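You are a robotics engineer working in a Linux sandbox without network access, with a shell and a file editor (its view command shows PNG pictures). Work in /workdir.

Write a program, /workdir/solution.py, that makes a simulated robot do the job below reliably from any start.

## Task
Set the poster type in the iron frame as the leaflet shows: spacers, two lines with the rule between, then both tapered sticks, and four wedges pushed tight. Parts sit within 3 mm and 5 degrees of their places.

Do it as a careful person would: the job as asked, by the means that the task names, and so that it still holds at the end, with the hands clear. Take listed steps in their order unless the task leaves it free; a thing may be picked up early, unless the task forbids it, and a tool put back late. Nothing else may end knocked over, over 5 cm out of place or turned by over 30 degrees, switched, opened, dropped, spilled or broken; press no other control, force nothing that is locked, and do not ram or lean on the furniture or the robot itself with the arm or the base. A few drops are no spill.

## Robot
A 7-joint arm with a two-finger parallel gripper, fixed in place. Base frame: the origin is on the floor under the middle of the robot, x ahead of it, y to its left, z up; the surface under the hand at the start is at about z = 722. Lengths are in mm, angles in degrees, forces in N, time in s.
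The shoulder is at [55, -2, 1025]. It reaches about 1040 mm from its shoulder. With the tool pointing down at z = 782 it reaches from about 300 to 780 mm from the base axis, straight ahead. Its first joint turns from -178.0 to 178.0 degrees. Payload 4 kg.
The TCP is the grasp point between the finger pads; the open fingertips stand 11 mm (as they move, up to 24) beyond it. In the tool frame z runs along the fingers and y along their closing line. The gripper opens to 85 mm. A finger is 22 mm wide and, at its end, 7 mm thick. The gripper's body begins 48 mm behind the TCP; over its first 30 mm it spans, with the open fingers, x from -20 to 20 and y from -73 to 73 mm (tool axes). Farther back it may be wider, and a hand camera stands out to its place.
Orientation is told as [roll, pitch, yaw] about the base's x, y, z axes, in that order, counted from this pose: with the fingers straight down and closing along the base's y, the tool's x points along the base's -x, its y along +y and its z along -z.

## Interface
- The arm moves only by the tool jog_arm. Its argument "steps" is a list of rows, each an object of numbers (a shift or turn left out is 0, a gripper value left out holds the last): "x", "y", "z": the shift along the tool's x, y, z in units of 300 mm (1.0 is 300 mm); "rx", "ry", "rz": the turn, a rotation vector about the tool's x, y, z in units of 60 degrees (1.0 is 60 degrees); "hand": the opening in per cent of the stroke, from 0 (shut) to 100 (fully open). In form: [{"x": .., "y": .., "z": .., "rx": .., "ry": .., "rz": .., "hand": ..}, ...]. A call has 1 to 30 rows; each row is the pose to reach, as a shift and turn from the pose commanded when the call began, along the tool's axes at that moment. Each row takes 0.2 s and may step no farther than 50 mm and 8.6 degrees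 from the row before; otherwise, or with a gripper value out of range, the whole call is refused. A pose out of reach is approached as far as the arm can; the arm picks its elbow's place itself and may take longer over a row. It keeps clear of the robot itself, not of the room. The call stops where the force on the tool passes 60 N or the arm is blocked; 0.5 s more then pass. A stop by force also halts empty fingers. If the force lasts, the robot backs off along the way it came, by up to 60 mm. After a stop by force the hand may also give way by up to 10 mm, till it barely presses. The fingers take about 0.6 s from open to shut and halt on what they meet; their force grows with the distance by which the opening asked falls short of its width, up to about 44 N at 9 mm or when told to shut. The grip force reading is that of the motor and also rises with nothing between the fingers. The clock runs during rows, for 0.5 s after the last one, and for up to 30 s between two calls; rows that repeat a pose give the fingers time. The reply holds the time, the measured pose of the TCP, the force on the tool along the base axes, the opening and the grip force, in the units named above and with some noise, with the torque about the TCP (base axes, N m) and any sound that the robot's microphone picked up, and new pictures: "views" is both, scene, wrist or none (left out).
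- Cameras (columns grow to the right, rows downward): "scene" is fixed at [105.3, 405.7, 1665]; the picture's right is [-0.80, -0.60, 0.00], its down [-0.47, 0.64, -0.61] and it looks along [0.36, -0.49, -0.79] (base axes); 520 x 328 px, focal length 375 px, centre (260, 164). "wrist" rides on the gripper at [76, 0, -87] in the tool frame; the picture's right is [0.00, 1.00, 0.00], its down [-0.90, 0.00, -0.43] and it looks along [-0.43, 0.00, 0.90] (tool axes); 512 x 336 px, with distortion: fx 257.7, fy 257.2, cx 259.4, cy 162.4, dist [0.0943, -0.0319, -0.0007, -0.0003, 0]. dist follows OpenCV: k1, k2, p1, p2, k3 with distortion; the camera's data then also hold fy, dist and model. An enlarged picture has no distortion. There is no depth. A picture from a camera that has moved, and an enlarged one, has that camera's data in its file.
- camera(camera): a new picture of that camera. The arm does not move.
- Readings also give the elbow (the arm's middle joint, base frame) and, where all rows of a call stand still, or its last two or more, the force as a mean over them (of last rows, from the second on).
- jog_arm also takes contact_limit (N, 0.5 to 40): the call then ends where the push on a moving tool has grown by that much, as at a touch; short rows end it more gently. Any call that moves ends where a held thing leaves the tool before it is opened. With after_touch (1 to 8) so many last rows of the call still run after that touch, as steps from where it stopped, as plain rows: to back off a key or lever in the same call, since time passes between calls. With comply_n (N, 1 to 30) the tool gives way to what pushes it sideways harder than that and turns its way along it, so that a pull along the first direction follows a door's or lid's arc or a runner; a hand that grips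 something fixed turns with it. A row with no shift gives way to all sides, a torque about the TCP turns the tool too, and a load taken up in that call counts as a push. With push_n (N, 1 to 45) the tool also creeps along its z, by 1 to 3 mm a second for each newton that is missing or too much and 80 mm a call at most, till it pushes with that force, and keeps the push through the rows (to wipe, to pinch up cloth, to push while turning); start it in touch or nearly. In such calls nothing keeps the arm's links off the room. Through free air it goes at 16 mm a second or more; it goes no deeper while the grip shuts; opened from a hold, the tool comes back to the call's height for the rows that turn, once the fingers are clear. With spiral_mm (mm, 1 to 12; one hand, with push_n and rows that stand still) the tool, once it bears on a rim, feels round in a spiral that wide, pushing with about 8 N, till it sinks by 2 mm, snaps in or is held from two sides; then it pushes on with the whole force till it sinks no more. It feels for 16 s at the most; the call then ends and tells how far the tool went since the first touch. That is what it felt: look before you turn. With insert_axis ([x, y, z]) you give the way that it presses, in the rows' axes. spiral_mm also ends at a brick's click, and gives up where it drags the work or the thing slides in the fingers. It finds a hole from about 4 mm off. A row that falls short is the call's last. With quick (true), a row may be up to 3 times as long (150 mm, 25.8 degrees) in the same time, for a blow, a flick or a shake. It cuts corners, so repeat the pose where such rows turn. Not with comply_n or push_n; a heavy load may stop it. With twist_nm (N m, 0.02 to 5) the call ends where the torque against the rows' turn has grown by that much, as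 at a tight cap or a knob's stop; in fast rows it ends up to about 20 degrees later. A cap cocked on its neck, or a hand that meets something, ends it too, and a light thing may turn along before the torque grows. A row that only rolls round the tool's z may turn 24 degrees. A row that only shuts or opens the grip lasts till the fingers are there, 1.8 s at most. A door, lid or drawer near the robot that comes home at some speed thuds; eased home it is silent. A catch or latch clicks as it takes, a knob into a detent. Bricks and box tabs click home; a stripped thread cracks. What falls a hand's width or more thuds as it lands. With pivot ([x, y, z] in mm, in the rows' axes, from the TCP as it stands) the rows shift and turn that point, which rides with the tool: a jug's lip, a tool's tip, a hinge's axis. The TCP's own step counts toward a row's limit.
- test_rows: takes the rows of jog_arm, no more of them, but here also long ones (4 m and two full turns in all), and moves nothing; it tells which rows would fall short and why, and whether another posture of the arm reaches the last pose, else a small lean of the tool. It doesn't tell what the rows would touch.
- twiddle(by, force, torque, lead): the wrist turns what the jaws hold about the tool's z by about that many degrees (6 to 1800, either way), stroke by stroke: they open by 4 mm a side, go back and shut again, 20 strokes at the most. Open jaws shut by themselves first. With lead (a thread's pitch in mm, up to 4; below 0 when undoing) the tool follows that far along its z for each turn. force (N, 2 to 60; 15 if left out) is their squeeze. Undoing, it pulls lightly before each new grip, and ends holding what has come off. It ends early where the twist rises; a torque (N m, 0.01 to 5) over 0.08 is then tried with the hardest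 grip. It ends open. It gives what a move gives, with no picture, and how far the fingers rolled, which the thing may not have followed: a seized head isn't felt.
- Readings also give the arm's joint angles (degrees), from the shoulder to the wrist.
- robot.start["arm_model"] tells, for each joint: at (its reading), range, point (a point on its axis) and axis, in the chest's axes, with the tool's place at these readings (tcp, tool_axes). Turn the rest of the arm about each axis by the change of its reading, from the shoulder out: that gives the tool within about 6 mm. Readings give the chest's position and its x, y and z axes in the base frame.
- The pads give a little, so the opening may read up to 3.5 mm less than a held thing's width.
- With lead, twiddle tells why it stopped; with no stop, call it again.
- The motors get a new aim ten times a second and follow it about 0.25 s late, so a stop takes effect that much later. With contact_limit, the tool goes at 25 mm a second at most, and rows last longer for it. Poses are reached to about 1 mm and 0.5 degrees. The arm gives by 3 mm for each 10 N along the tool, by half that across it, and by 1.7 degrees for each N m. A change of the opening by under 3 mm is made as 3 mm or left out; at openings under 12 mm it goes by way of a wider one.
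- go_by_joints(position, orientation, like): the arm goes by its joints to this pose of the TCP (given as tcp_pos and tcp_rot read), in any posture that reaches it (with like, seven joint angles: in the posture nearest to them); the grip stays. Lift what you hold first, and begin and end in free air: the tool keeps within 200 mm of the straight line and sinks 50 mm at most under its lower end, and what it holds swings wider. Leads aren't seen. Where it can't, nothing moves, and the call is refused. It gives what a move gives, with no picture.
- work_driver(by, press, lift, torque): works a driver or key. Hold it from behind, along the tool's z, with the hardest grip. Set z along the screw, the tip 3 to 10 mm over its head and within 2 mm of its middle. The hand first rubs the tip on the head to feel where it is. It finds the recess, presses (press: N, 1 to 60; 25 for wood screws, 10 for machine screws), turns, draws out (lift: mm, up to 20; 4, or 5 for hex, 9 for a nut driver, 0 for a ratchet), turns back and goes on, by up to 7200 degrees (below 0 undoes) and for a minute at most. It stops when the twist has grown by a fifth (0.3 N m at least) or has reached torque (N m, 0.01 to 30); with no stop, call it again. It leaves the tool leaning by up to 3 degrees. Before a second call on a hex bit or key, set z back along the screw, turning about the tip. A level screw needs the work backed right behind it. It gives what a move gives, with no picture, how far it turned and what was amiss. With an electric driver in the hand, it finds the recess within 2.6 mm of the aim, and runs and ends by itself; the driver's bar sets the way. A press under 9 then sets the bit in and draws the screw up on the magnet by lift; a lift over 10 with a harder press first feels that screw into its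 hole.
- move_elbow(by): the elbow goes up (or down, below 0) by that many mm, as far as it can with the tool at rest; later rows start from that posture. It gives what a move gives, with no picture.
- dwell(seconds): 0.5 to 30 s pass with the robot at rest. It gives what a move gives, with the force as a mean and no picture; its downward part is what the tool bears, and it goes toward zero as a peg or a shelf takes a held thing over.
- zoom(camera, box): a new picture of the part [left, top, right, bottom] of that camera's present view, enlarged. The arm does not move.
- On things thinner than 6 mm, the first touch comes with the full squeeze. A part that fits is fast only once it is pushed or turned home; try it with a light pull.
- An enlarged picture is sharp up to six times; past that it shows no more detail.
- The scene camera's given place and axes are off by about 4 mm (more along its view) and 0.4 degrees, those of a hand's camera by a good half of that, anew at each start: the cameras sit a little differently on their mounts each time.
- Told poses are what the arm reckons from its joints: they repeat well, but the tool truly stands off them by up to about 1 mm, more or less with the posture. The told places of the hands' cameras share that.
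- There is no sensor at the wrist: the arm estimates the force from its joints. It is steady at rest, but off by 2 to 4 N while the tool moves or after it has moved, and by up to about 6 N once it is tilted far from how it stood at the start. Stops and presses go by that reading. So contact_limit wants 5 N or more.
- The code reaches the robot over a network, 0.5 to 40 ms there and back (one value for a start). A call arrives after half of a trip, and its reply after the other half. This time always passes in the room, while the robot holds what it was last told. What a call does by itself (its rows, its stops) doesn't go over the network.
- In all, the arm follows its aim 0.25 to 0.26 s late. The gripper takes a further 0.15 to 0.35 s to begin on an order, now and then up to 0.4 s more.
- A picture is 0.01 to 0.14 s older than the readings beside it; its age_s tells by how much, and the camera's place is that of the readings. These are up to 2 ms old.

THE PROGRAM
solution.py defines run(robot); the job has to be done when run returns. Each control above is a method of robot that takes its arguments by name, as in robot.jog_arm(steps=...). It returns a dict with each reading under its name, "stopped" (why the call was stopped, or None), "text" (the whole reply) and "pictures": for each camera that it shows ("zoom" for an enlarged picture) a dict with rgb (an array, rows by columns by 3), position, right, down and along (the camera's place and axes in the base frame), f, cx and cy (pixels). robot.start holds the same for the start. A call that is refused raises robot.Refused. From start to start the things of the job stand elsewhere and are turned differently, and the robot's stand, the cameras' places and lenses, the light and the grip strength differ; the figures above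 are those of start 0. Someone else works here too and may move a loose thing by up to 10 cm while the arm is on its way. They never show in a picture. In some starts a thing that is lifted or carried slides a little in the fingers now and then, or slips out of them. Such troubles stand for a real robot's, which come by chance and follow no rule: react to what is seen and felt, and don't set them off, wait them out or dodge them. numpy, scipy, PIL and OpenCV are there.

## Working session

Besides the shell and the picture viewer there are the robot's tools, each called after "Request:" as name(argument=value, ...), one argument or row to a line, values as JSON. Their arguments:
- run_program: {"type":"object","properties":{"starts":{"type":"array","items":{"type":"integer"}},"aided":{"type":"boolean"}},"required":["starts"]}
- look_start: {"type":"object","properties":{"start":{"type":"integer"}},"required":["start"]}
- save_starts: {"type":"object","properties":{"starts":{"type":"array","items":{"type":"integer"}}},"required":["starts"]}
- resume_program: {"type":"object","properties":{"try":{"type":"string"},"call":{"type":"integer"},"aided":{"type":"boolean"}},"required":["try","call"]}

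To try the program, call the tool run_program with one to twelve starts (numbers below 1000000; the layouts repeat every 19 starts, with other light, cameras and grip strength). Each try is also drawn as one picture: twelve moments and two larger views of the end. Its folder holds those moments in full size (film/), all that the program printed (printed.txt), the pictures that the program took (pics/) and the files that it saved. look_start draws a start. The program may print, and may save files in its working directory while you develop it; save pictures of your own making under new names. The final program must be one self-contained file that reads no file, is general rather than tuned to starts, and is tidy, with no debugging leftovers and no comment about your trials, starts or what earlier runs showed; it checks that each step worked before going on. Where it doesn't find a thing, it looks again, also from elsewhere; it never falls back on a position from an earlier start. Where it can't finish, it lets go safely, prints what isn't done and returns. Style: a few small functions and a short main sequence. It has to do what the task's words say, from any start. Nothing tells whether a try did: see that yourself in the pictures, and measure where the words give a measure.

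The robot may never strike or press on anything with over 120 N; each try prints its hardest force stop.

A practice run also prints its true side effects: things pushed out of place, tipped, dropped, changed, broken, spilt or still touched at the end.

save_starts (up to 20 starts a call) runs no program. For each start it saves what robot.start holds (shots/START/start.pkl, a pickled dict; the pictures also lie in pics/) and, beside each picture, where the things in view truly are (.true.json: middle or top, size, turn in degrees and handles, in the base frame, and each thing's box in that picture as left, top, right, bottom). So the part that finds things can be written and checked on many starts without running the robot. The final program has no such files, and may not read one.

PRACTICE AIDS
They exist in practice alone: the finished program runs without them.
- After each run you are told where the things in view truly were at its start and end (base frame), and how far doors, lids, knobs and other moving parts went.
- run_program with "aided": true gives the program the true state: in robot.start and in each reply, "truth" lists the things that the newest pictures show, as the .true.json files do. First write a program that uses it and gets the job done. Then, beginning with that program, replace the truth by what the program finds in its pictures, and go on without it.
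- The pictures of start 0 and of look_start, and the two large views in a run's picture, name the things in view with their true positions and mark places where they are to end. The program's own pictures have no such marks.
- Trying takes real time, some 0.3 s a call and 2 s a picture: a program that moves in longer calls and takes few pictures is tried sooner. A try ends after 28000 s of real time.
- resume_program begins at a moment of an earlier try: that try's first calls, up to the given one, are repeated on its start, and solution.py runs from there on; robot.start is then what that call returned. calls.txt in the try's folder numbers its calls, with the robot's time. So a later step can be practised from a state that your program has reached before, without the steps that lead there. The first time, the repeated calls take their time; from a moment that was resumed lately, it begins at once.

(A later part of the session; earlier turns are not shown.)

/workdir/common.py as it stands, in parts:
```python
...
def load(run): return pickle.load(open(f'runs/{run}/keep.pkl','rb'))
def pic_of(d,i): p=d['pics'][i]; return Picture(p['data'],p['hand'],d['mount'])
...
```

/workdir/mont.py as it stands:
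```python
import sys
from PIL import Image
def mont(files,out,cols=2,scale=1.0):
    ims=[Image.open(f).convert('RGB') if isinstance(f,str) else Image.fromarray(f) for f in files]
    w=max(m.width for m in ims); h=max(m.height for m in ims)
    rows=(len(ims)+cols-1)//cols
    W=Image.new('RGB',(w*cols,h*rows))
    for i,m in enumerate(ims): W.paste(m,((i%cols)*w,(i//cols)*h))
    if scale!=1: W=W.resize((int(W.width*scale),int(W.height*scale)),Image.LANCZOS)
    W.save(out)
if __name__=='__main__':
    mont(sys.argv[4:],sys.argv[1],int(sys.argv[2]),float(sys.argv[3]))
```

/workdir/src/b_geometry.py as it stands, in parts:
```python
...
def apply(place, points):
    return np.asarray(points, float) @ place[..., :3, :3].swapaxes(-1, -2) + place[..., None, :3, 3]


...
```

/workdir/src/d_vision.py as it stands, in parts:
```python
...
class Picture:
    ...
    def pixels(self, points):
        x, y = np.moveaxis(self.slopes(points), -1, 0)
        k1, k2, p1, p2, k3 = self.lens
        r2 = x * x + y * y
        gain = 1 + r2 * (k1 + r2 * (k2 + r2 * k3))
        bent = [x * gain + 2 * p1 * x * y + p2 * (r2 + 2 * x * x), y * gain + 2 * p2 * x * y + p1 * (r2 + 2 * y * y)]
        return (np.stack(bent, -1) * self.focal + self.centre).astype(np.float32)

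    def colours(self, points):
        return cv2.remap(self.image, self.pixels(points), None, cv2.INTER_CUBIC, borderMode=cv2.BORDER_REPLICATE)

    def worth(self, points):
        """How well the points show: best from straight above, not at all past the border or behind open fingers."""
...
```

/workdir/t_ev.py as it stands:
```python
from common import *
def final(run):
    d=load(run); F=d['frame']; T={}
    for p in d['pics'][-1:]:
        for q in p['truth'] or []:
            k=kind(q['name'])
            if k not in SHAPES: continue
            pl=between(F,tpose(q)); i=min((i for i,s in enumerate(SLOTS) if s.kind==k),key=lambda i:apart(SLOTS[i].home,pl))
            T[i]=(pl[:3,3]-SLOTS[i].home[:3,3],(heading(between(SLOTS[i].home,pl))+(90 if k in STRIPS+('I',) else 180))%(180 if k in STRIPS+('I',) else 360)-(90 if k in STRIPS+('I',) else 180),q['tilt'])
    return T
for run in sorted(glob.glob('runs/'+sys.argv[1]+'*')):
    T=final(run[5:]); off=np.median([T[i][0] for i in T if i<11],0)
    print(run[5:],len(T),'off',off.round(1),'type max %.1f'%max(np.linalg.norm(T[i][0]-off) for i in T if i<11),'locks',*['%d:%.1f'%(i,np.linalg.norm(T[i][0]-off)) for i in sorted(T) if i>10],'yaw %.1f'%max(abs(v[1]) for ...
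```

Request:
run_program(
  starts=[136,137,138,139,140,141,142,143,144,145,146,147],
  aided=true,
)

```text
start 136: the program ran to its end; ended at 1489 s after 823 calls; force stops 0; side effects: none; picture: runs/021_start136/film.png
truly, at the start (base frame, mm): long spacer middle [645.0, 269.0, 731.0], turned -45.0 degrees; short spacer middle [103.0, 483.0, 731.0], turned -50.0 degrees; letter c block middle [130.0, 787.0, 734.0], turned 34.0 degrees; letter l block middle [-2.0, 530.0, 734.0], turned -33.0 degrees; letter a block middle [183.0, 338.0, 734.0], turned 146.0 degrees; letter y block middle [257.0, 838.0, 734.0], turned -76.0 degrees; ampersand block middle [146.0, 567.0, 734.0], turned 161.0 degrees; letter i block middle [283.0, 649.0, 734.0], turned 40.0 degrees; letter n block middle [304.0, 214.0, 734.0], turned 79.0 degrees; letter k block middle [179.0, 663.0, 734.0], turned 92.0 degrees; brass rule middle [601.0, 264.0, 734.0], turned -39.0 degrees; tapered stick middle [583.0, 209.0, 731.0], turned -43.0 degrees; tapered stick middle [557.0, 149.0, 731.0], turned 138.0 degrees; wide wedge middle [401.0, 120.0, 731.0], turned -137.0 degrees; wide wedge middle [437.0, 72.0, 731.0], turned 34.0 degrees; narrow wedge middle [503.0, 59.0, 731.0], turned 65.0 degrees
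truly, at the end (base frame, mm): long spacer middle [438.0, 464.0, 756.0], turned 135.0 degrees; short spacer middle [341.0, 475.0, 756.0], turned -135.0 degrees; letter c block middle [460.0, 396.0, 758.0], turned -45.0 degrees; letter l block middle [436.0, 420.0, 758.0], turned -45.0 degrees; letter a block middle [410.0, 446.0, 758.0], turned -45.0 degrees; letter y block middle [380.0, 476.0, 758.0], turned -45.0 degrees; ampersand block middle [415.0, 359.0, 758.0], turned -45.0 degrees; letter i block middle [391.0, 383.0, 758.0], turned 135.0 degrees; letter n block middle [367.0, 407.0, 758.0], turned -45.0 degrees; letter k block middle [338.0, 436.0, 758.0], turned -45.0 degrees; brass rule middle [399.0, 416.0, 758.0], turned 135.0 degrees; tapered stick middle [350.0, 375.0, 756.0], turned -41.0 degrees; tapered stick middle [449.0, 344.0, 756.0], turned -139.0 degrees; wide wedge middle [359.0, 339.0, 756.0], turned 139.0 degrees; wide wedge middle [440.0, 307.0, 756.0], turned 41.0 degrees; narrow wedge middle [495.0, 355.0, 756.0], turned 41.0 degrees
short spacer: the grip missed
C: stopped in row 5: the held thing left the tool; the commanded pose is now the measured one
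&: stopped in row 7: the held thing left the tool; the commanded pose is now the measured one
wide wedge: stopped in row 8: the held thing left the tool; the commanded pose is now the measured one
done
calls 823 pics 166 real 2789

start 137: the program ran to its end; ended at 1079 s after 623 calls; force stops 0; side effects: none; picture: runs/021_start137/film.png
truly, at the start (base frame, mm): long spacer middle [639.0, -332.0, 731.0], turned -97.0 degrees; short spacer middle [360.0, 35.0, 731.0], turned 90.0 degrees; letter c block middle [297.0, -71.0, 734.0], turned 31.0 degrees; letter l block middle [498.0, 347.0, 734.0], turned -64.0 degrees; letter a block middle [337.0, -151.0, 734.0], turned 58.0 degrees; letter y block middle [496.0, 105.0, 734.0], turned 101.0 degrees; ampersand block middle [588.0, 201.0, 734.0], turned -99.0 degrees; letter i block middle [713.0, 297.0, 734.0], turned -74.0 degrees; letter n block middle [764.0, 208.0, 734.0], turned 130.0 degrees; letter k block middle [371.0, 211.0, 734.0], turned 40.0 degrees; brass rule middle [575.0, -383.0, 734.0], turned -90.0 degrees; tapered stick middle [519.0, -413.0, 731.0], turned -85.0 degrees; tapered stick middle [456.0, -350.0, 731.0], turned 92.0 degrees; wide wedge middle [349.0, -298.0, 731.0], turned -20.0 degrees; wide wedge middle [337.0, -358.0, 731.0], turned 8.0 degrees; narrow wedge middle [344.0, -426.0, 731.0], turned 9.0 degrees
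truly, at the end (base frame, mm): long spacer middle [588.0, -82.0, 756.0], turned -90.0 degrees; short spacer middle [526.0, -6.0, 756.0], turned 0.0 degrees; letter c block middle [555.0, -146.0, 758.0], turned -90.0 degrees; letter l block middle [555.0, -111.0, 758.0], turned -90.0 degrees; letter a block middle [555.0, -75.0, 758.0], turned -90.0 degrees; letter y block middle [555.0, -33.0, 758.0], turned -90.0 degrees; ampersand block middle [497.0, -140.0, 758.0], turned -90.0 degrees; letter i block middle [497.0, -105.0, 758.0], turned 90.0 degrees; letter n block middle [497.0, -72.0, 758.0], turned -90.0 degrees; letter k block middle [497.0, -31.0, 758.0], turned -90.0 degrees; brass rule middle [526.0, -89.0, 758.0], turned -90.0 degrees; tapered stick middle [463.0, -82.0, 756.0], turned -86.0 degrees; tapered stick middle [511.0, -174.0, 756.0], turned 176.0 degrees; wide wedge middle [443.0, -115.0, 756.0], turned 94.0 degrees; wide wedge middle [478.0, -194.0, 756.0], turned -4.0 degrees; narrow wedge middle [552.0, -199.0, 756.0], turned -4.0 degrees
C: the grip missed
done
calls 623 pics 106 real 2111

start 138: the program ran to its end; ended at 1069 s after 623 calls; force stops 0; side effects: none; picture: runs/021_start138/film.png
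truly, at the start (base frame, mm): long spacer middle [607.0, -291.0, 731.0], turned -87.0 degrees; short spacer middle [389.0, 279.0, 731.0], turned -120.0 degrees; letter c block middle [561.0, 335.0, 734.0], turned 148.0 degrees; letter l block middle [293.0, 328.0, 734.0], turned 164.0 degrees; letter a block middle [285.0, 110.0, 734.0], turned -142.0 degrees; letter y block middle [325.0, -25.0, 734.0], turned 94.0 degrees; ampersand block middle [361.0, 410.0, 734.0], turned 83.0 degrees; letter i block middle [594.0, 484.0, 734.0], turned 141.0 degrees; letter n block middle [501.0, 252.0, 734.0], turned -125.0 degrees; letter k block middle [292.0, 249.0, 734.0], turned -122.0 degrees; brass rule middle [566.0, -244.0, 734.0], turned -86.0 degrees; tapered stick middle [512.0, -250.0, 731.0], turned -94.0 degrees; tapered stick middle [450.0, -255.0, 731.0], turned 86.0 degrees; wide wedge middle [299.0, -133.0, 731.0], turned 2.0 degrees; wide wedge middle [369.0, -213.0, 731.0], turned -13.0 degrees; narrow wedge middle [366.0, -288.0, 731.0], turned 27.0 degrees
truly, at the end (base frame, mm): long spacer middle [588.0, 18.0, 756.0], turned 90.0 degrees; short spacer middle [526.0, 94.0, 756.0], turned 180.0 degrees; letter c block middle [555.0, -46.0, 758.0], turned -90.0 degrees; letter l block middle [555.0, -11.0, 758.0], turned -90.0 degrees; letter a block middle [555.0, 26.0, 758.0], turned -90.0 degrees; letter y block middle [555.0, 67.0, 758.0], turned -90.0 degrees; ampersand block middle [497.0, -40.0, 758.0], turned -90.0 degrees; letter i block middle [497.0, -5.0, 758.0], turned -90.0 degrees; letter n block middle [497.0, 28.0, 758.0], turned -90.0 degrees; letter k block middle [497.0, 69.0, 758.0], turned -90.0 degrees; brass rule middle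 [526.0, 11.0, 758.0], turned 90.0 degrees; tapered stick middle [463.0, 18.0, 756.0], turned -86.0 degrees; tapered stick middle [510.0, -74.0, 756.0], turned 176.0 degrees; wide wedge middle [478.0, -94.0, 756.0], turned -4.0 degrees; wide wedge middle [443.0, -15.0, 756.0], turned 94.0 degrees; narrow wedge middle [551.0, -99.0, 756.0], turned -4.0 degrees
done
calls 623 pics 95 real 2024

start 139: the program ran to its end; ended at 1007 s after 601 calls; force stops 0; side effects: none; picture: runs/021_start139/film.png
truly, at the start (base frame, mm): long spacer middle [709.0, 242.0, 731.0], turned -57.0 degrees; short spacer middle [265.0, 284.0, 731.0], turned 124.0 degrees; letter c block middle [194.0, 505.0, 734.0], turned 168.0 degrees; letter l block middle [7.0, 553.0, 734.0], turned -16.0 degrees; letter a block middle [147.0, 386.0, 734.0], turned -103.0 degrees; letter y block middle [88.0, 505.0, 734.0], turned 151.0 degrees; ampersand block middle [322.0, 545.0, 734.0], turned -134.0 degrees; letter i block middle [375.0, 682.0, 734.0], turned 132.0 degrees; letter n block middle [177.0, 663.0, 734.0], turned -140.0 degrees; letter k block middle [269.0, 629.0, 734.0], turned -36.0 degrees; brass rule middle [658.0, 198.0, 734.0], turned -46.0 degrees; tapered stick middle [641.0, 147.0, 731.0], turned -39.0 degrees; tapered stick middle [558.0, 134.0, 731.0], turned 132.0 degrees; wide wedge middle [339.0, 147.0, 731.0], turned -122.0 degrees; wide wedge middle [518.0, 81.0, 731.0], turned 23.0 degrees; narrow wedge middle [488.0, -9.0, 731.0], turned 22.0 degrees
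truly, at the end (base frame, mm): long spacer middle [473.0, 429.0, 756.0], turned 135.0 degrees; short spacer middle [376.0, 439.0, 756.0], turned 45.0 degrees; letter c block middle [496.0, 360.0, 758.0], turned -45.0 degrees; letter l block middle [471.0, 385.0, 758.0], turned -45.0 degrees; letter a block middle [445.0, 411.0, 758.0], turned -45.0 degrees; letter y block middle [416.0, 440.0, 758.0], turned -45.0 degrees; ampersand block middle [451.0, 323.0, 758.0], turned -45.0 degrees; letter i block middle [426.0, 348.0, 758.0], turned 135.0 degrees; letter n block middle [402.0, 372.0, 758.0], turned -45.0 degrees; letter k block middle [373.0, 401.0, 758.0], turned -45.0 degrees; brass rule middle [435.0, 380.0, 758.0], turned -45.0 degrees; tapered stick middle [386.0, 340.0, 756.0], turned -41.0 degrees; tapered stick middle [484.0, 309.0, 756.0], turned -139.0 degrees; wide wedge middle [475.0, 272.0, 756.0], turned 41.0 degrees; wide wedge middle [394.0, 303.0, 756.0], turned 139.0 degrees; narrow wedge middle [339.0, 352.0, 756.0], turned 139.0 degrees
done
calls 601 pics 92 real 1859

start 140: the program ran to its end; ended at 1106 s after 636 calls; force stops 0; side effects: none; picture: runs/021_start140/film.png
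truly, at the start (base frame, mm): long spacer middle [605.0, -351.0, 731.0], turned -89.0 degrees; short spacer middle [331.0, 12.0, 731.0], turned -54.0 degrees; letter c block middle [516.0, 172.0, 734.0], turned -143.0 degrees; letter l block middle [530.0, 373.0, 734.0], turned -89.0 degrees; letter a block middle [365.0, 290.0, 734.0], turned -174.0 degrees; letter y block middle [430.0, 211.0, 734.0], turned -121.0 degrees; ampersand block middle [676.0, 206.0, 734.0], turned 134.0 degrees; letter i block middle [744.0, 340.0, 734.0], turned 37.0 degrees; letter n block middle [296.0, 157.0, 734.0], turned -23.0 degrees; letter k block middle [671.0, 288.0, 734.0], turned 42.0 degrees; brass rule middle [556.0, -304.0, 734.0], turned -96.0 degrees; tapered stick middle [510.0, -315.0, 731.0], turned -88.0 degrees; tapered stick middle [449.0, -342.0, 731.0], turned 83.0 degrees; wide wedge middle [329.0, -200.0, 731.0], turned 2.0 degrees; wide wedge middle [347.0, -290.0, 731.0], turned -18.0 degrees; narrow wedge middle [311.0, -359.0, 731.0], turned 18.0 degrees
truly, at the end (base frame, mm): long spacer middle [588.0, -32.0, 756.0], turned -90.0 degrees; short spacer middle [526.0, 44.0, 756.0], turned 0.0 degrees; letter c block middle [555.0, -96.0, 758.0], turned -90.0 degrees; letter l block middle [555.0, -61.0, 758.0], turned -90.0 degrees; letter a block middle [555.0, -25.0, 758.0], turned -90.0 degrees; letter y block middle [555.0, 17.0, 758.0], turned -90.0 degrees; ampersand block middle [497.0, -90.0, 758.0], turned -90.0 degrees; letter i block middle [497.0, -55.0, 758.0], turned -90.0 degrees; letter n block middle [497.0, -22.0, 758.0], turned -90.0 degrees; letter k block middle [497.0, 19.0, 758.0], turned -90.0 degrees; brass rule middle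 [526.0, -39.0, 758.0], turned -90.0 degrees; tapered stick middle [463.0, -32.0, 756.0], turned -86.0 degrees; tapered stick middle [510.0, -124.0, 756.0], turned 176.0 degrees; wide wedge middle [478.0, -144.0, 756.0], turned -4.0 degrees; wide wedge middle [443.0, -65.0, 756.0], turned 94.0 degrees; narrow wedge middle [551.0, -149.0, 756.0], turned -4.0 degrees
long spacer: the grip missed
done
calls 636 pics 110 real 2130

start 141: the program ran to its end; ended at 1039 s after 597 calls; force stops 0; side effects: none; picture: runs/021_start141/film.png
truly, at the start (base frame, mm): long spacer middle [689.0, 245.0, 731.0], turned -43.0 degrees; short spacer middle [209.0, 391.0, 731.0], turned -58.0 degrees; letter c block middle [252.0, 647.0, 734.0], turned -23.0 degrees; letter l block middle [342.0, 601.0, 734.0], turned -143.0 degrees; letter a block middle [214.0, 289.0, 734.0], turned -87.0 degrees; letter y block middle [202.0, 546.0, 734.0], turned 167.0 degrees; ampersand block middle [-9.0, 634.0, 734.0], turned -131.0 degrees; letter i block middle [147.0, 774.0, 734.0], turned 7.0 degrees; letter n block middle [87.0, 555.0, 734.0], turned -170.0 degrees; letter k block middle [80.0, 428.0, 734.0], turned -166.0 degrees; brass rule middle [613.0, 239.0, 734.0], turned -41.0 degrees; tapered stick middle [583.0, 209.0, 731.0], turned -43.0 degrees; tapered stick middle [548.0, 138.0, 731.0], turned 135.0 degrees; wide wedge middle [308.0, 191.0, 731.0], turned 179.0 degrees; wide wedge middle [409.0, 149.0, 731.0], turned 54.0 degrees; narrow wedge middle [460.0, 20.0, 731.0], turned 35.0 degrees
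truly, at the end (base frame, mm): long spacer middle [438.0, 464.0, 756.0], turned -45.0 degrees; short spacer middle [340.0, 474.0, 756.0], turned -135.0 degrees; letter c block middle [460.0, 396.0, 758.0], turned -45.0 degrees; letter l block middle [436.0, 420.0, 758.0], turned -45.0 degrees; letter a block middle [410.0, 446.0, 758.0], turned -45.0 degrees; letter y block middle [380.0, 476.0, 758.0], turned -45.0 degrees; ampersand block middle [415.0, 359.0, 758.0], turned -45.0 degrees; letter i block middle [391.0, 383.0, 758.0], turned -45.0 degrees; letter n block middle [367.0, 407.0, 758.0], turned -45.0 degrees; letter k block middle [338.0, 436.0, 758.0], turned -45.0 degrees; brass rule middle [399.0, 416.0, 758.0], turned 135.0 degrees; tapered stick middle [350.0, 375.0, 756.0], turned -41.0 degrees; tapered stick middle [449.0, 344.0, 756.0], turned -139.0 degrees; wide wedge middle [440.0, 308.0, 756.0], turned 41.0 degrees; wide wedge middle [359.0, 339.0, 756.0], turned 139.0 degrees; narrow wedge middle [304.0, 387.0, 756.0], turned 139.0 degrees
done
calls 597 pics 92 real 1930

start 142: the program ran to its end; ended at 1271 s after 704 calls; force stops 0; side effects: none; picture: runs/021_start142/film.png
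truly, at the start (base frame, mm): long spacer middle [615.0, -258.0, 731.0], turned -88.0 degrees; short spacer middle [335.0, 213.0, 731.0], turned -76.0 degrees; letter c block middle [335.0, 111.0, 734.0], turned -18.0 degrees; letter l block middle [323.0, 322.0, 734.0], turned 43.0 degrees; letter a block middle [483.0, 391.0, 734.0], turned -137.0 degrees; letter y block middle [594.0, 321.0, 734.0], turned -17.0 degrees; ampersand block middle [386.0, 405.0, 734.0], turned -49.0 degrees; letter i block middle [523.0, 547.0, 734.0], turned 160.0 degrees; letter n block middle [452.0, 218.0, 734.0], turned -58.0 degrees; letter k block middle [761.0, 238.0, 734.0], turned 99.0 degrees; brass rule middle [574.0, -301.0, 734.0], turned -93.0 degrees; tapered stick middle [517.0, -315.0, 731.0], turned -80.0 degrees; tapered stick middle [450.0, -265.0, 731.0], turned 88.0 degrees; wide wedge middle [348.0, -87.0, 731.0], turned -35.0 degrees; wide wedge middle [358.0, -231.0, 731.0], turned 2.0 degrees; narrow wedge middle [359.0, -286.0, 731.0], turned 10.0 degrees
truly, at the end (base frame, mm): long spacer middle [588.0, 18.0, 756.0], turned 90.0 degrees; short spacer middle [526.0, 94.0, 756.0], turned 180.0 degrees; letter c block middle [555.0, -46.0, 758.0], turned -90.0 degrees; letter l block middle [555.0, -11.0, 758.0], turned -90.0 degrees; letter a block middle [555.0, 26.0, 758.0], turned -90.0 degrees; letter y block middle [555.0, 67.0, 758.0], turned -90.0 degrees; ampersand block middle [497.0, -40.0, 758.0], turned -90.0 degrees; letter i block middle [497.0, -5.0, 758.0], turned 90.0 degrees; letter n block middle [497.0, 28.0, 758.0], turned -90.0 degrees; letter k block middle [497.0, 69.0, 758.0], turned -90.0 degrees; brass rule middle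 [526.0, 11.0, 758.0], turned 90.0 degrees; tapered stick middle [463.0, 17.0, 756.0], turned -86.0 degrees; tapered stick middle [510.0, -74.0, 756.0], turned 176.0 degrees; wide wedge middle [443.0, -15.0, 756.0], turned 94.0 degrees; wide wedge middle [478.0, -94.0, 756.0], turned -4.0 degrees; narrow wedge middle [552.0, -99.0, 756.0], turned -4.0 degrees
&: stopped in row 8: the held thing left the tool; the commanded pose is now the measured one
&: stopped in row 6: the held thing left the tool; the commanded pose is now the measured one
done
calls 704 pics 130 real 2371

start 143: the program ran to its end; ended at 1245 s after 696 calls; force stops 0; side effects: none; picture: runs/021_start143/film.png
truly, at the start (base frame, mm): long spacer middle [816.0, 219.0, 731.0], turned -13.0 degrees; short spacer middle [226.0, 368.0, 731.0], turned -44.0 degrees; letter c block middle [324.0, 623.0, 734.0], turned 134.0 degrees; letter l block middle [340.0, 194.0, 734.0], turned -82.0 degrees; letter a block middle [168.0, 698.0, 734.0], turned 89.0 degrees; letter y block middle [289.0, 448.0, 734.0], turned -82.0 degrees; ampersand block middle [145.0, 500.0, 734.0], turned 5.0 degrees; letter i block middle [217.0, 252.0, 734.0], turned -152.0 degrees; letter n block middle [458.0, 88.0, 734.0], turned 152.0 degrees; letter k block middle [372.0, 418.0, 734.0], turned -138.0 degrees; brass rule middle [725.0, 154.0, 734.0], turned -45.0 degrees; tapered stick middle [704.0, 97.0, 731.0], turned -47.0 degrees; tapered stick middle [645.0, 49.0, 731.0], turned 142.0 degrees; wide wedge middle [544.0, 54.0, 731.0], turned 52.0 degrees; wide wedge middle [496.0, -5.0, 731.0], turned 42.0 degrees; narrow wedge middle [587.0, -38.0, 731.0], turned 27.0 degrees
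truly, at the end (base frame, mm): long spacer middle [544.0, 358.0, 756.0], turned 135.0 degrees; short spacer middle [447.0, 368.0, 756.0], turned -135.0 degrees; letter c block middle [566.0, 290.0, 758.0], turned -45.0 degrees; letter l block middle [542.0, 314.0, 758.0], turned -45.0 degrees; letter a block middle [516.0, 340.0, 758.0], turned -45.0 degrees; letter y block middle [486.0, 370.0, 758.0], turned -45.0 degrees; ampersand block middle [521.0, 253.0, 758.0], turned -45.0 degrees; letter i block middle [497.0, 277.0, 758.0], turned 135.0 degrees; letter n block middle [473.0, 301.0, 758.0], turned -45.0 degrees; letter k block middle [444.0, 330.0, 758.0], turned -45.0 degrees; brass rule middle [505.0, 310.0, 758.0], turned -45.0 degrees; tapered stick middle [456.0, 269.0, 756.0], turned -41.0 degrees; tapered stick middle [554.0, 238.0, 756.0], turned -139.0 degrees; wide wedge middle [546.0, 201.0, 756.0], turned 41.0 degrees; wide wedge middle [465.0, 233.0, 756.0], turned 139.0 degrees; narrow wedge middle [410.0, 281.0, 756.0], turned 139.0 degrees
A: stopped in row 6: the held thing left the tool; the commanded pose is now the measured one
stick: stopped in row 5: the held thing left the tool; the commanded pose is now the measured one
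done
calls 696 pics 128 real 2350

start 144: the program ran to its end; ended at 1438 s after 786 calls; force stops 0; side effects: none; picture: runs/021_start144/film.png
truly, at the start (base frame, mm): long spacer middle [624.0, -409.0, 731.0], turned -91.0 degrees; short spacer middle [382.0, 123.0, 731.0], turned -100.0 degrees; letter c block middle [515.0, 376.0, 734.0], turned 89.0 degrees; letter l block middle [657.0, 231.0, 734.0], turned -44.0 degrees; letter a block middle [643.0, 326.0, 734.0], turned -166.0 degrees; letter y block middle [455.0, 99.0, 734.0], turned 171.0 degrees; ampersand block middle [310.0, 107.0, 734.0], turned -103.0 degrees; letter i block middle [443.0, 299.0, 734.0], turned -39.0 degrees; letter n block middle [361.0, 258.0, 734.0], turned 173.0 degrees; letter k block middle [542.0, 149.0, 734.0], turned -161.0 degrees; brass rule middle [569.0, -410.0, 734.0], turned -85.0 degrees; tapered stick middle [509.0, -393.0, 731.0], turned -89.0 degrees; tapered stick middle [453.0, -352.0, 731.0], turned 88.0 degrees; wide wedge middle [305.0, -292.0, 731.0], turned -15.0 degrees; wide wedge middle [392.0, -296.0, 731.0], turned -32.0 degrees; narrow wedge middle [383.0, -383.0, 731.0], turned 2.0 degrees
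truly, at the end (base frame, mm): long spacer middle [588.0, -82.0, 756.0], turned -90.0 degrees; short spacer middle [526.0, -6.0, 756.0], turned 180.0 degrees; letter c block middle [555.0, -146.0, 758.0], turned -90.0 degrees; letter l block middle [555.0, -111.0, 758.0], turned -90.0 degrees; letter a block middle [555.0, -75.0, 758.0], turned -90.0 degrees; letter y block middle [555.0, -33.0, 758.0], turned -90.0 degrees; ampersand block middle [497.0, -140.0, 758.0], turned -90.0 degrees; letter i block middle [497.0, -105.0, 758.0], turned -90.0 degrees; letter n block middle [497.0, -72.0, 758.0], turned -90.0 degrees; letter k block middle [497.0, -31.0, 758.0], turned -90.0 degrees; brass rule middle [526.0, -89.0, 758.0], turned -90.0 degrees; tapered stick middle [463.0, -82.0, 756.0], turned -86.0 degrees; tapered stick middle [511.0, -174.0, 756.0], turned 176.0 degrees; wide wedge middle [479.0, -194.0, 756.0], turned -4.0 degrees; wide wedge middle [443.0, -114.0, 756.0], turned 94.0 degrees; narrow wedge middle [552.0, -199.0, 756.0], turned -4.0 degrees
I: stopped in row 8: the held thing left the tool; the commanded pose is now the measured one
wide wedge: stopped in row 5: the held thing left the tool; the commanded pose is now the measured one
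wide wedge: stopped in row 4: the held thing left the tool; the commanded pose is now the measured one
done
calls 786 pics 150 real 2529

start 145: the program ran to its end; ended at 1055 s after 605 calls; force stops 0; side effects: none; picture: runs/021_start145/film.png
truly, at the start (base frame, mm): long spacer middle [754.0, 210.0, 731.0], turned -46.0 degrees; short spacer middle [212.0, 290.0, 731.0], turned -75.0 degrees; letter c block middle [280.0, 669.0, 734.0], turned -114.0 degrees; letter l block middle [331.0, 468.0, 734.0], turned -152.0 degrees; letter a block middle [302.0, 240.0, 734.0], turned 89.0 degrees; letter y block middle [80.0, 551.0, 734.0], turned -139.0 degrees; ampersand block middle [239.0, 458.0, 734.0], turned 123.0 degrees; letter i block middle [199.0, 518.0, 734.0], turned -136.0 degrees; letter n block middle [121.0, 406.0, 734.0], turned 58.0 degrees; letter k block middle [340.0, 620.0, 734.0], turned 58.0 degrees; brass rule middle [707.0, 171.0, 734.0], turned -47.0 degrees; tapered stick middle [653.0, 153.0, 731.0], turned -41.0 degrees; tapered stick middle [631.0, 67.0, 731.0], turned 126.0 degrees; wide wedge middle [406.0, 150.0, 731.0], turned 53.0 degrees; wide wedge middle [481.0, 42.0, 731.0], turned 67.0 degrees; narrow wedge middle [522.0, -20.0, 731.0], turned 49.0 degrees
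truly, at the end (base frame, mm): long spacer middle [508.0, 393.0, 756.0], turned -45.0 degrees; short spacer middle [411.0, 404.0, 756.0], turned -135.0 degrees; letter c block middle [531.0, 325.0, 758.0], turned -45.0 degrees; letter l block middle [507.0, 349.0, 758.0], turned -45.0 degrees; letter a block middle [480.0, 375.0, 758.0], turned -45.0 degrees; letter y block middle [451.0, 405.0, 758.0], turned -45.0 degrees; ampersand block middle [486.0, 288.0, 758.0], turned -45.0 degrees; letter i block middle [461.0, 313.0, 758.0], turned 135.0 degrees; letter n block middle [438.0, 336.0, 758.0], turned -45.0 degrees; letter k block middle [409.0, 365.0, 758.0], turned -45.0 degrees; brass rule middle [470.0, 345.0, 758.0], turned -45.0 degrees; tapered stick middle [421.0, 305.0, 755.0], turned -41.0 degrees; tapered stick middle [519.0, 273.0, 756.0], turned -139.0 degrees; wide wedge middle [430.0, 268.0, 756.0], turned 139.0 degrees; wide wedge middle [511.0, 237.0, 756.0], turned 41.0 degrees; narrow wedge middle [566.0, 285.0, 756.0], turned 41.0 degrees
short spacer: a finger met something
done
calls 605 pics 106 real 2027

start 146: the program ran to its end; ended at 1088 s after 632 calls; force stops 0; side effects: none; picture: runs/021_start146/film.png
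truly, at the start (base frame, mm): long spacer middle [669.0, 359.0, 731.0], turned -35.0 degrees; short spacer middle [160.0, 482.0, 731.0], turned 18.0 degrees; letter c block middle [93.0, 654.0, 734.0], turned 20.0 degrees; letter l block middle [353.0, 707.0, 734.0], turned 23.0 degrees; letter a block middle [203.0, 600.0, 734.0], turned 144.0 degrees; letter y block middle [129.0, 852.0, 734.0], turned -149.0 degrees; ampersand block middle [247.0, 741.0, 734.0], turned 23.0 degrees; letter i block middle [1.0, 676.0, 734.0], turned 25.0 degrees; letter n block middle [234.0, 355.0, 734.0], turned 157.0 degrees; letter k block middle [73.0, 556.0, 734.0], turned -67.0 degrees; brass rule middle [642.0, 289.0, 734.0], turned -39.0 degrees; tapered stick middle [585.0, 269.0, 731.0], turned -47.0 degrees; tapered stick middle [550.0, 208.0, 731.0], turned 133.0 degrees; wide wedge middle [378.0, 213.0, 731.0], turned 68.0 degrees; wide wedge middle [476.0, 191.0, 731.0], turned 17.0 degrees; narrow wedge middle [503.0, 114.0, 731.0], turned 72.0 degrees
truly, at the end (base frame, mm): long spacer middle [438.0, 535.0, 756.0], turned 135.0 degrees; short spacer middle [340.0, 545.0, 756.0], turned 45.0 degrees; letter c block middle [460.0, 466.0, 758.0], turned -45.0 degrees; letter l block middle [436.0, 491.0, 758.0], turned -45.0 degrees; letter a block middle [410.0, 517.0, 758.0], turned -45.0 degrees; letter y block middle [380.0, 546.0, 758.0], turned -45.0 degrees; ampersand block middle [415.0, 429.0, 758.0], turned -45.0 degrees; letter i block middle [391.0, 454.0, 758.0], turned 135.0 degrees; letter n block middle [367.0, 478.0, 758.0], turned -45.0 degrees; letter k block middle [338.0, 507.0, 758.0], turned -45.0 degrees; brass rule middle [399.0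, 486.0, 758.0], turned 135.0 degrees; tapered stick middle [350.0, 446.0, 756.0], turned -41.0 degrees; tapered stick middle [448.0, 414.0, 756.0], turned -139.0 degrees; wide wedge middle [440.0, 378.0, 756.0], turned 41.0 degrees; wide wedge middle [359.0, 410.0, 756.0], turned 139.0 degrees; narrow wedge middle [495.0, 426.0, 756.0], turned 41.0 degrees
done
calls 632 pics 96 real 1935

start 147: the program ran to its end; ended at 1251 s after 695 calls; force stops 0; side effects: none; picture: runs/021_start147/film.png
truly, at the start (base frame, mm): long spacer middle [767.0, 248.0, 731.0], turned -39.0 degrees; short spacer middle [250.0, 501.0, 731.0], turned -44.0 degrees; letter c block middle [117.0, 675.0, 734.0], turned -91.0 degrees; letter l block middle [376.0, 174.0, 734.0], turned -128.0 degrees; letter a block middle [403.0, 538.0, 734.0], turned 128.0 degrees; letter y block middle [355.0, 704.0, 734.0], turned -30.0 degrees; ampersand block middle [195.0, 612.0, 734.0], turned -142.0 degrees; letter i block middle [306.0, 804.0, 734.0], turned -19.0 degrees; letter n block middle [291.0, 291.0, 734.0], turned -68.0 degrees; letter k block middle [173.0, 420.0, 734.0], turned -137.0 degrees; brass rule middle [727.0, 220.0, 734.0], turned -35.0 degrees; tapered stick middle [693.0, 174.0, 731.0], turned -49.0 degrees; tapered stick middle [653.0, 107.0, 731.0], turned 141.0 degrees; wide wedge middle [515.0, 116.0, 731.0], turned 55.0 degrees; wide wedge middle [554.0, 69.0, 731.0], turned 56.0 degrees; narrow wedge middle [553.0, -10.0, 731.0], turned 55.0 degrees
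truly, at the end (base frame, mm): long spacer middle [544.0, 429.0, 756.0], turned -45.0 degrees; short spacer middle [447.0, 439.0, 756.0], turned -135.0 degrees; letter c block middle [566.0, 360.0, 758.0], turned -45.0 degrees; letter l block middle [542.0, 385.0, 758.0], turned -45.0 degrees; letter a block middle [516.0, 411.0, 758.0], turned -45.0 degrees; letter y block middle [486.0, 440.0, 758.0], turned -45.0 degrees; ampersand block middle [521.0, 323.0, 758.0], turned -45.0 degrees; letter i block middle [497.0, 348.0, 758.0], turned -45.0 degrees; letter n block middle [473.0, 372.0, 758.0], turned -45.0 degrees; letter k block middle [444.0, 401.0, 758.0], turned -45.0 degrees; brass rule middle [505.0, 380.0, 758.0], turned -45.0 degrees; tapered stick middle [456.0, 340.0, 756.0], turned -41.0 degrees; tapered stick middle [555.0, 309.0, 756.0], turned -139.0 degrees; wide wedge middle [465.0, 304.0, 756.0], turned 139.0 degrees; wide wedge middle [546.0, 272.0, 756.0], turned 41.0 degrees; narrow wedge middle [601.0, 320.0, 756.0], turned 41.0 degrees
C: stopped in row 4: the held thing left the tool; the commanded pose is now the measured one
stick: stopped in row 5: the held thing left the tool; the commanded pose is now the measured one
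done
calls 695 pics 130 real 2379
```

```bash
cd /workdir; export OMP_NUM_THREADS=1; python t_ev.py 021; python t_bite.py 021 v | cut -c1-330
```

```text
021_start136 16 off [-0.1 -0.   0.1] type max 0.7 locks 11:1.2 12:1.3 13:0.4 15:1.2 16:1.6 yaw 0.1 tilt 1
021_start137 16 off [0.6 0.1 0.3] type max 0.7 locks 11:0.8 12:0.6 13:1.4 15:1.0 16:1.2 yaw 0.1 tilt 1
021_start138 16 off [ 0.1 -0.3 -0.1] type max 0.7 locks 11:1.7 12:0.7 13:0.5 15:1.1 16:1.1 yaw 0.1 tilt 2
021_start139 16 off [-0.  -0.  -0.3] type max 0.5 locks 11:1.2 12:1.5 14:1.4 15:1.0 16:1.6 yaw 0.1 tilt 1
021_start140 16 off [0.1 0.1 0.2] type max 0.7 locks 11:1.6 12:0.7 13:0.6 15:1.2 16:1.1 yaw 0.1 tilt 1
021_start141 16 off [-0.1 -0.1  0.1] type max 0.7 locks 11:1.2 12:1.3 14:0.9 15:1.6 16:1.6 yaw 0.1 tilt 0
021_start142 16 off [ 0.3 -0.2 -0.4] type max 0.7 locks 11:1.7 12:1.6 13:1.5 15:1.1 16:1.1 yaw 0.1 tilt 1
021_start143 16 off [-0.   0.3  0.1] type max 0.7 locks 11:1.9 12:1.3 14:1.0 15:1.2 16:1.6 yaw 0.1 tilt 0
021_start144 16 off [-0.3 -0.5  0. ] type max 0.7 locks 11:0.6 12:0.7 13:1.6 15:2.1 16:2.0 yaw 0.1 tilt 2
021_start145 16 off [ 0.5 -0.3 -0.2] type max 0.7 locks 11:2.0 12:0.9 13:0.8 15:1.6 16:1.3 yaw 0.2 tilt 1
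021_start146 16 off [0.9 0.9 0.5] type max 0.7 locks 11:2.6 12:1.2 13:0.3 15:1.1 16:1.7 yaw 0.1 tilt 1
021_start147 16 off [-0.6 -0.3  0.2] type max 0.7 locks 11:0.9 12:1.3 13:0.6 15:1.4 16:1.6 yaw 0.2 tilt 1
021_start136 off [-0.1 -0.   0.1]
    [-2.1 -0.4  0. ] pinch | [ 1.4  1.  -0.5] drive | [1.3 0.6 1. ] tight | [1.1 0.7 1.1] tight TRUE [array([1.2, 0.2, 0.9])]
    [-2.3 -0.2 -0.1] pinch | [ 0.4  1.3 -1. ] pinch | [ 1.   1.8 -1.4] drive | [0.9 1.7 1.7] tight TRUE [array([1.2, nan, 1.6])]
021_start137 off [0.6 0.1 0.3]
    [-1.9 -0.7 -0.7] pinch | [ 0.9  1.3 -0.9] drive | [0.9 0.7 1.1] pinch | [1.  0.9 1.2] tight TRUE [array([0.7, 1.4, 0.9])]
    [-1.9 -0.2 -0.5] pinch | [ 0.6  1.6 -1.3] drive | [0.4 1.4 1.7] pinch | [0.7 2.  1.5] tight TRUE [array([0.6, nan, 1.1])]
021_start138 off [ 0.1 -0.3 -0.1]
    [-2.1 -0.3  0.4] pinch | [ 1.2  0.6 -0.3] pinch | [ 0.9  0.8 -0.1] pinch | [ 1.1  0.7 -0. ] pinch | [ 1.6  1.1 -0.1] drive | [1.1 0.9 1.6] tight TRUE [array([1.6, 0.5, 1. ])]
    [-2.3 -0.4  0.5] pinch | [ 0.2  1.8 -0.5] pinch | [ 0.1  2.  -0.4] drive | [0.  1.2 1.5] pinch | [0.3 1.9 1.5] tight | [0.2 2.  1.6] tight TRUE [array([0.6, nan, 1. ])]
021_start139 off [-0.  -0.  -0.3]
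    [-2.3  0.  -0.3] pinch | [ 0.3  0.8 -0.7] pinch | [ 1.1  1.  -0.8] drive | [0.9 1.  1.2] tight | [0.8 0.7 1.2] pinch | [1.  0.5 0.9] tight TRUE [array([1.2, nan, 0.9])]
    [-2.3 -0.4  0.1] pinch | [ 0.4  0.4 -1.1] pinch | [ 0.5  1.2 -1. ] pinch | [ 0.7  1.2 -1. ] drive | [0.4 1.1 1.2] pinch | [0.4 1.5 1.2] tight TRUE [array([1.5, 1.3, 1.3])]
021_start140 off [0.1 0.1 0.2]
    [-2.3  0.1  0.4] pinch | [ 0.8  0.9 -0.2] pinch | [ 0.9  1.4 -0.2] drive | [1.  1.1 1.2] tight | [0.9 1.  1.1] tight | [1.  1.  1.2] tight TRUE [array([1.6, 0.6, 1.1])]
    [-2.2  0.4  0.6] pinch | [-0.3  1.5 -0.1] pinch | [-0.1  1.8 -0.2] pinch | [ 0.3  2.1 -0.4] drive | [0.2 2.2 1.2] drive | [0.1 2.1 1.6] tight TRUE [array([0.7, nan, 0.9])]
021_start141 off [-0.1 -0.1  0.1]
    [-2.1 -1.  -0.1] pinch | [-0.3  1.6 -0.3] pinch | [ 0.8  1.6 -0.7] drive | [0.6 1.8 1.9] tight TRUE [array([1.2, nan, 1.6])]
    [-2.2 -0.6 -0.1] pinch | [ 0.8  1.3 -1.7] drive | [0.8 1.2 1.2] tight | [0.7 1.2 1.2] tight TRUE [array([1.2, 0.9, 1.6])]
021_start142 off [ 0.3 -0.2 -0.4]
    [-2.1 -0.5 -0.4] pinch | [ 1.4  1.2 -0.8] drive | [1.  1.  1.2] tight | [0.9 0.6 1.3] pinch | [1.6 1.1 1.1] tight TRUE [array([1.7, 1.5, 1. ])]
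    [-2.2  0.4 -0. ] pinch | [ 0.9  1.1 -1.2] pinch | [ 0.6  1.4 -1. ] drive | [0.6 0.7 1.1] pinch | [0.6 1.4 1. ] tight TRUE [array([1.6, nan, 1. ])]
021_start143 off [-0.   0.3  0.1]
    [-2.1 -0.6  1.1] pinch | [ 0.8  0.9 -0.1] pinch | [ 0.9  0.9 -0.1] pinch | [ 0.8  0.9 -0. ] drive | [0.9 0.5 1. ] pinch | [1.4 1.1 1. ] tight TRUE [array([1.9, nan, 0.9])]
    [-2.2  0.2  0.2] pinch | [ 0.6  1.  -1.1] pinch | [ 0.5  0.8 -1.1] pinch | [ 1.2  1.2 -1.1] drive | [0.6 1.3 1.5] tight | [0.9 0.9 1. ] tight TRUE [array([1.2, 0.9, 1.6])]
021_start144 off [-0.3 -0.5  0. ]
    [-2.  -0.7 -0.2] pinch | [ 0.8  1.2 -0.5] pinch | [ 1.   0.9 -0.7] drive | [0.9 0.8 1.3] tight TRUE [array([0.6, 1.6, 2.1])]
    [-2.5  0.6 -0.5] pinch | [ 0.5  2.1 -1. ] drive | [0.7 1.6 1.6] tight | [0.6 1.7 1.6] tight TRUE [array([0.7, nan, 1.9])]
021_start145 off [ 0.5 -0.3 -0.2]
    [-2.  -0.1 -0. ] pinch | [ 0.8  0.3 -1. ] pinch | [ 1.5  1.3 -1.1] drive | [1.1 1.4 1.8] tight TRUE [array([2. , 0.8, 1.5])]
    [-2.2  0.6 -0.4] pinch | [ 0.6  1.7 -1.3] drive | [0.6 1.4 1.5] tight | [0.4 1.6 1.8] tight TRUE [array([0.9, nan, 1.3])]
021_start146 off [0.9 0.9 0.5]
    [-1.9 -1.5 -1.6] pinch | [ 1.4  0.5 -2. ] pinch | [ 1.7  0.9 -1.9] drive | [1.3 0.8 1.1] tight | [1.4 0.4 1.1] tight TRUE [array([2.6, 0.2, 0.9])]
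    [-2.2  0.3  0.3] pinch | [ 0.4  0.8 -0.7] pinch | [ 0.8  0.7 -1. ] pinch | [ 0.8  1.5 -0.7] drive | [0.7 1.2 1.3] tight TRUE [array([1.1, nan, 1.7])]
021_start147 off [-0.6 -0.3  0.2]
    [-2.   0.  -1.4] pinch | [ 0.4  1.1 -1.7] pinch | [ 1.   1.3 -1.6] drive | [0.8 1.  1.6] tight TRUE [array([0.9, 0.6, 1.2])]
    [-1.7 -0.   0.4] pinch | [ 0.4  0.9 -0.8] pinch | [ 0.8  1.4 -0.9] drive | [0.5 1.6 1.7] tight TRUE [array([1.2, nan, 1.6])]
11 58 [-0.23  0.14  0.09] [0.44 0.38 0.35]
12 58 [-0.54  0.    0.04] [0.32 0.25 0.36]
```

View /workdir/runs/021_start136/film.png

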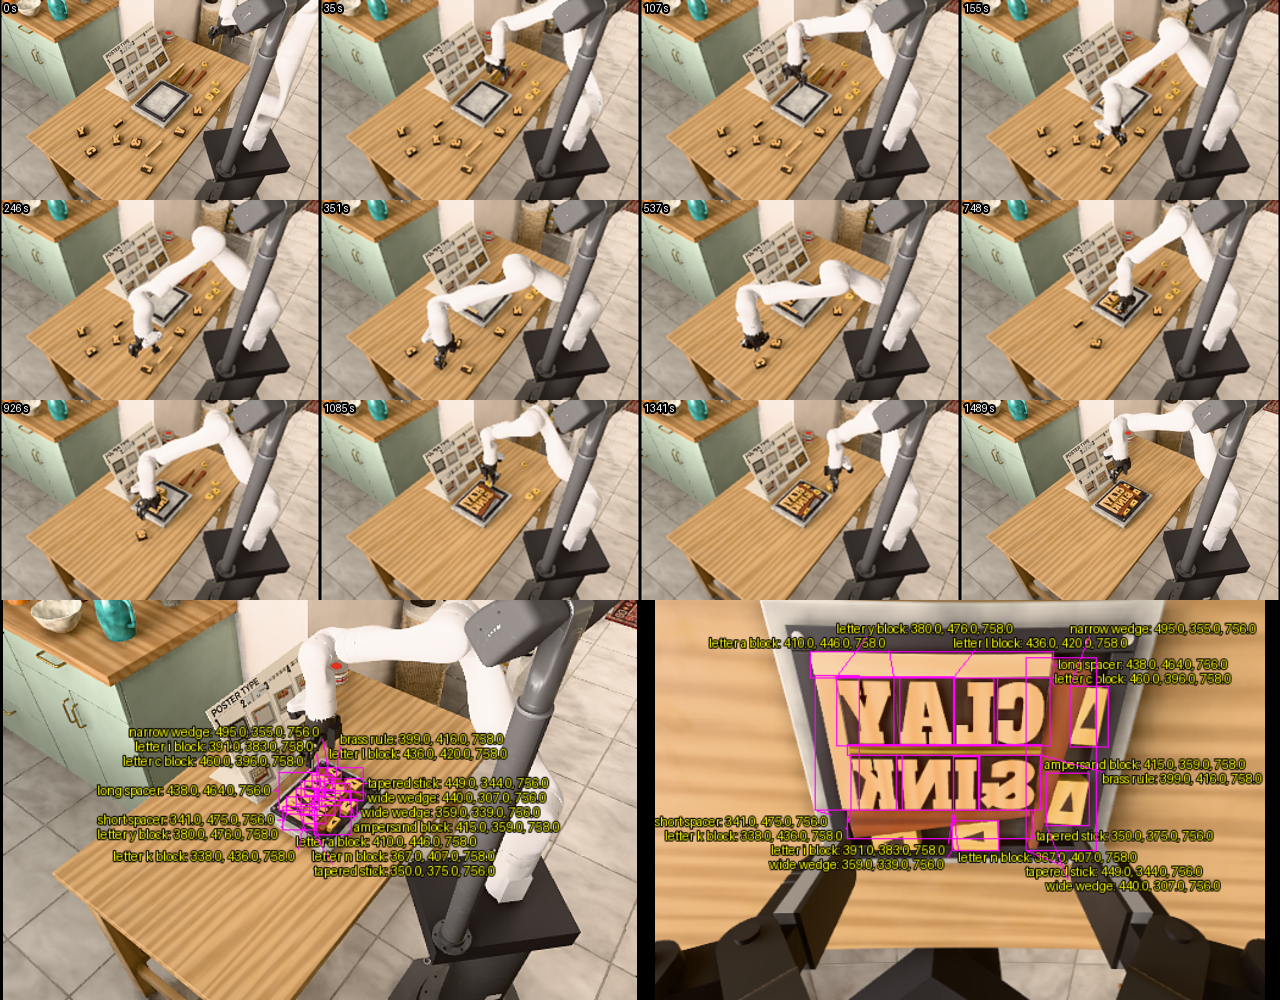

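```bash
cd /workdir && for r in runs/00[2-5]*; do echo $r $(ls $r/pics/*.png | xargs -n1 basename | tr '\n' ' '); done; cat t_leafview.py | head -30; ls v
```

```text
runs/002_start1 000_scene.png 000_wrist.png
runs/003_start0 000_scene.png 000_wrist.png 001_zoom.png 002_zoom.png 003_zoom.png 004_zoom.png 005_zoom.png 006_zoom.png
runs/004_start0 000_scene.png 000_wrist.png 001_scene.png 001_wrist.png 002_zoom.png 003_zoom.png 004_zoom.png 005_zoom.png 006_zoom.png 007_zoom.png 008_scene.png 008_wrist.png 009_scene.png 009_wrist.png 010_scene.png 010_wrist.png
runs/005_start0 000_scene.png 000_wrist.png 001_scene.png 001_wrist.png 002_zoom.png 003_zoom.png 004_zoom.png 005_zoom.png
from common import *
d=load('013_start41')
for i,p in enumerate(d['pics'][:20]): print(i,p['stack'],p['n'])
ims=[d['pics'][i]['data']['rgb'] for i in (1,6,7)]
mont(ims,'v/a.png',2,1.3)
a.png
b.png
m0.png
m27.png
```

```bash
cd /workdir && python - <<'EOF'
import cv2,glob,numpy as np
fs=['runs/005_start0/pics/001_wrist.png']+sorted(glob.glob('runs/005_start0/pics/*zoom.png'))+['runs/004_start0/pics/001_wrist.png']
ims=[cv2.resize(cv2.imread(f),(640,416),interpolation=cv2.INTER_CUBIC)[::-1,::-1] for f in fs]
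cv2.imwrite('v/a.png',np.vstack([np.hstack(ims[i:i+2]) for i in range(0,len(ims),2)]))
EOF
```

```text
(no output)
```

View /workdir/v/a.png

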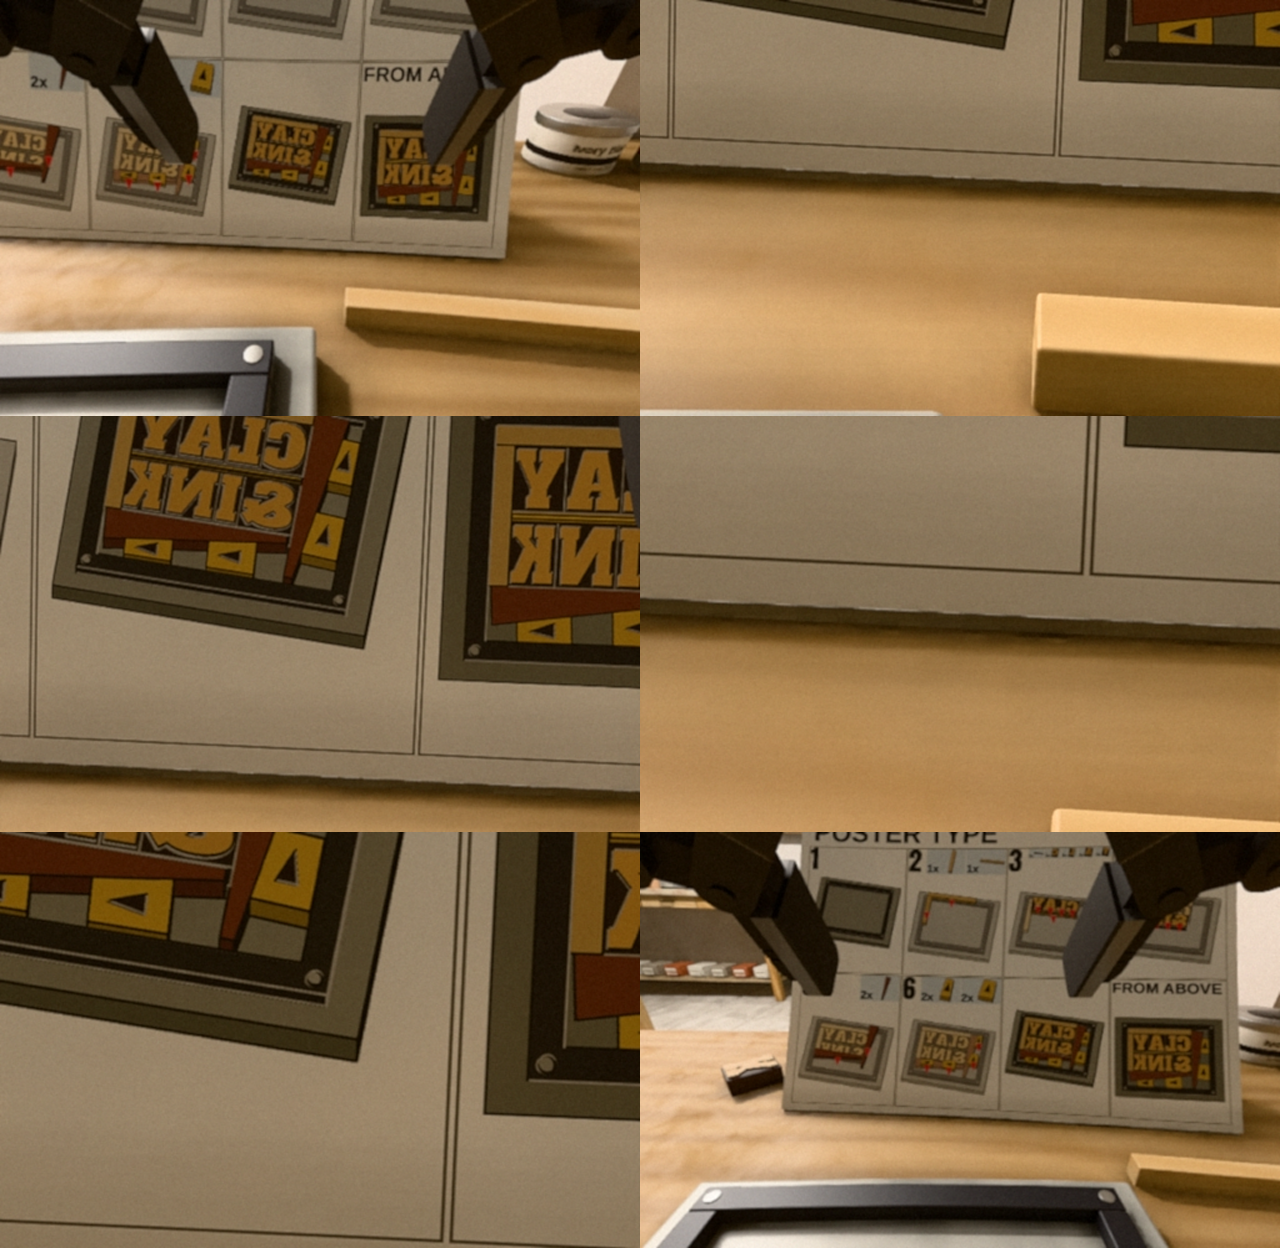

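```bash
cd /workdir && export OMP_NUM_THREADS=1; cat > t_leaf4.py <<'EOF'
from common import *
ims={}
for run in sorted(glob.glob('runs/02[01]*')):
    n=int(run.split('start')[1])%19
    if n in ims: continue
    d=load(run[5:]); L=d['leaflet']
    x,s=np.meshgrid(np.arange(95,215,.5),np.arange(125,15,-.5)); P=apply(L,np.dstack([x,s*90/294,s*280/294]))
    best=None
    for i in range(min(40,len(d['pics']))):
        if d['pics'][i]['hand'] is None or 'dist' not in d['pics'][i]['data'] or d['pics'][i]['data']['dist'] is None: continue
        p=pic_of(d,i); C=P[[0,0,-1,-1,110],[0,-1,0,-1,120]]
        if (p.worth(C[None])>0).sum()<4: continue
        u=p.pixels(C[None])[0]; a=abs(cv2.contourArea(u[[0,1,3,2]]))*((p.worth(C[None])>0).mean())**3
        if best is None or a>best[0]: best=a,p
    if best is None: continue
    o=np.clip(best[1].colours(P)*1.3,0,255).astype('u1').copy(); cv2.putText(o,str(n),(5,20),0,.7,(255,255,0),2); ims[n]=o
print(sorted(ims))
mont([ims[k] for k in sorted(ims)],'v/a.png',5)
EOF
python t_leaf4.py
```

```text
[0, 1, 2, 3, 4, 5, 6, 7, 8, 9, 10, 11, 12, 13, 14, 15, 16, 17, 18]
```

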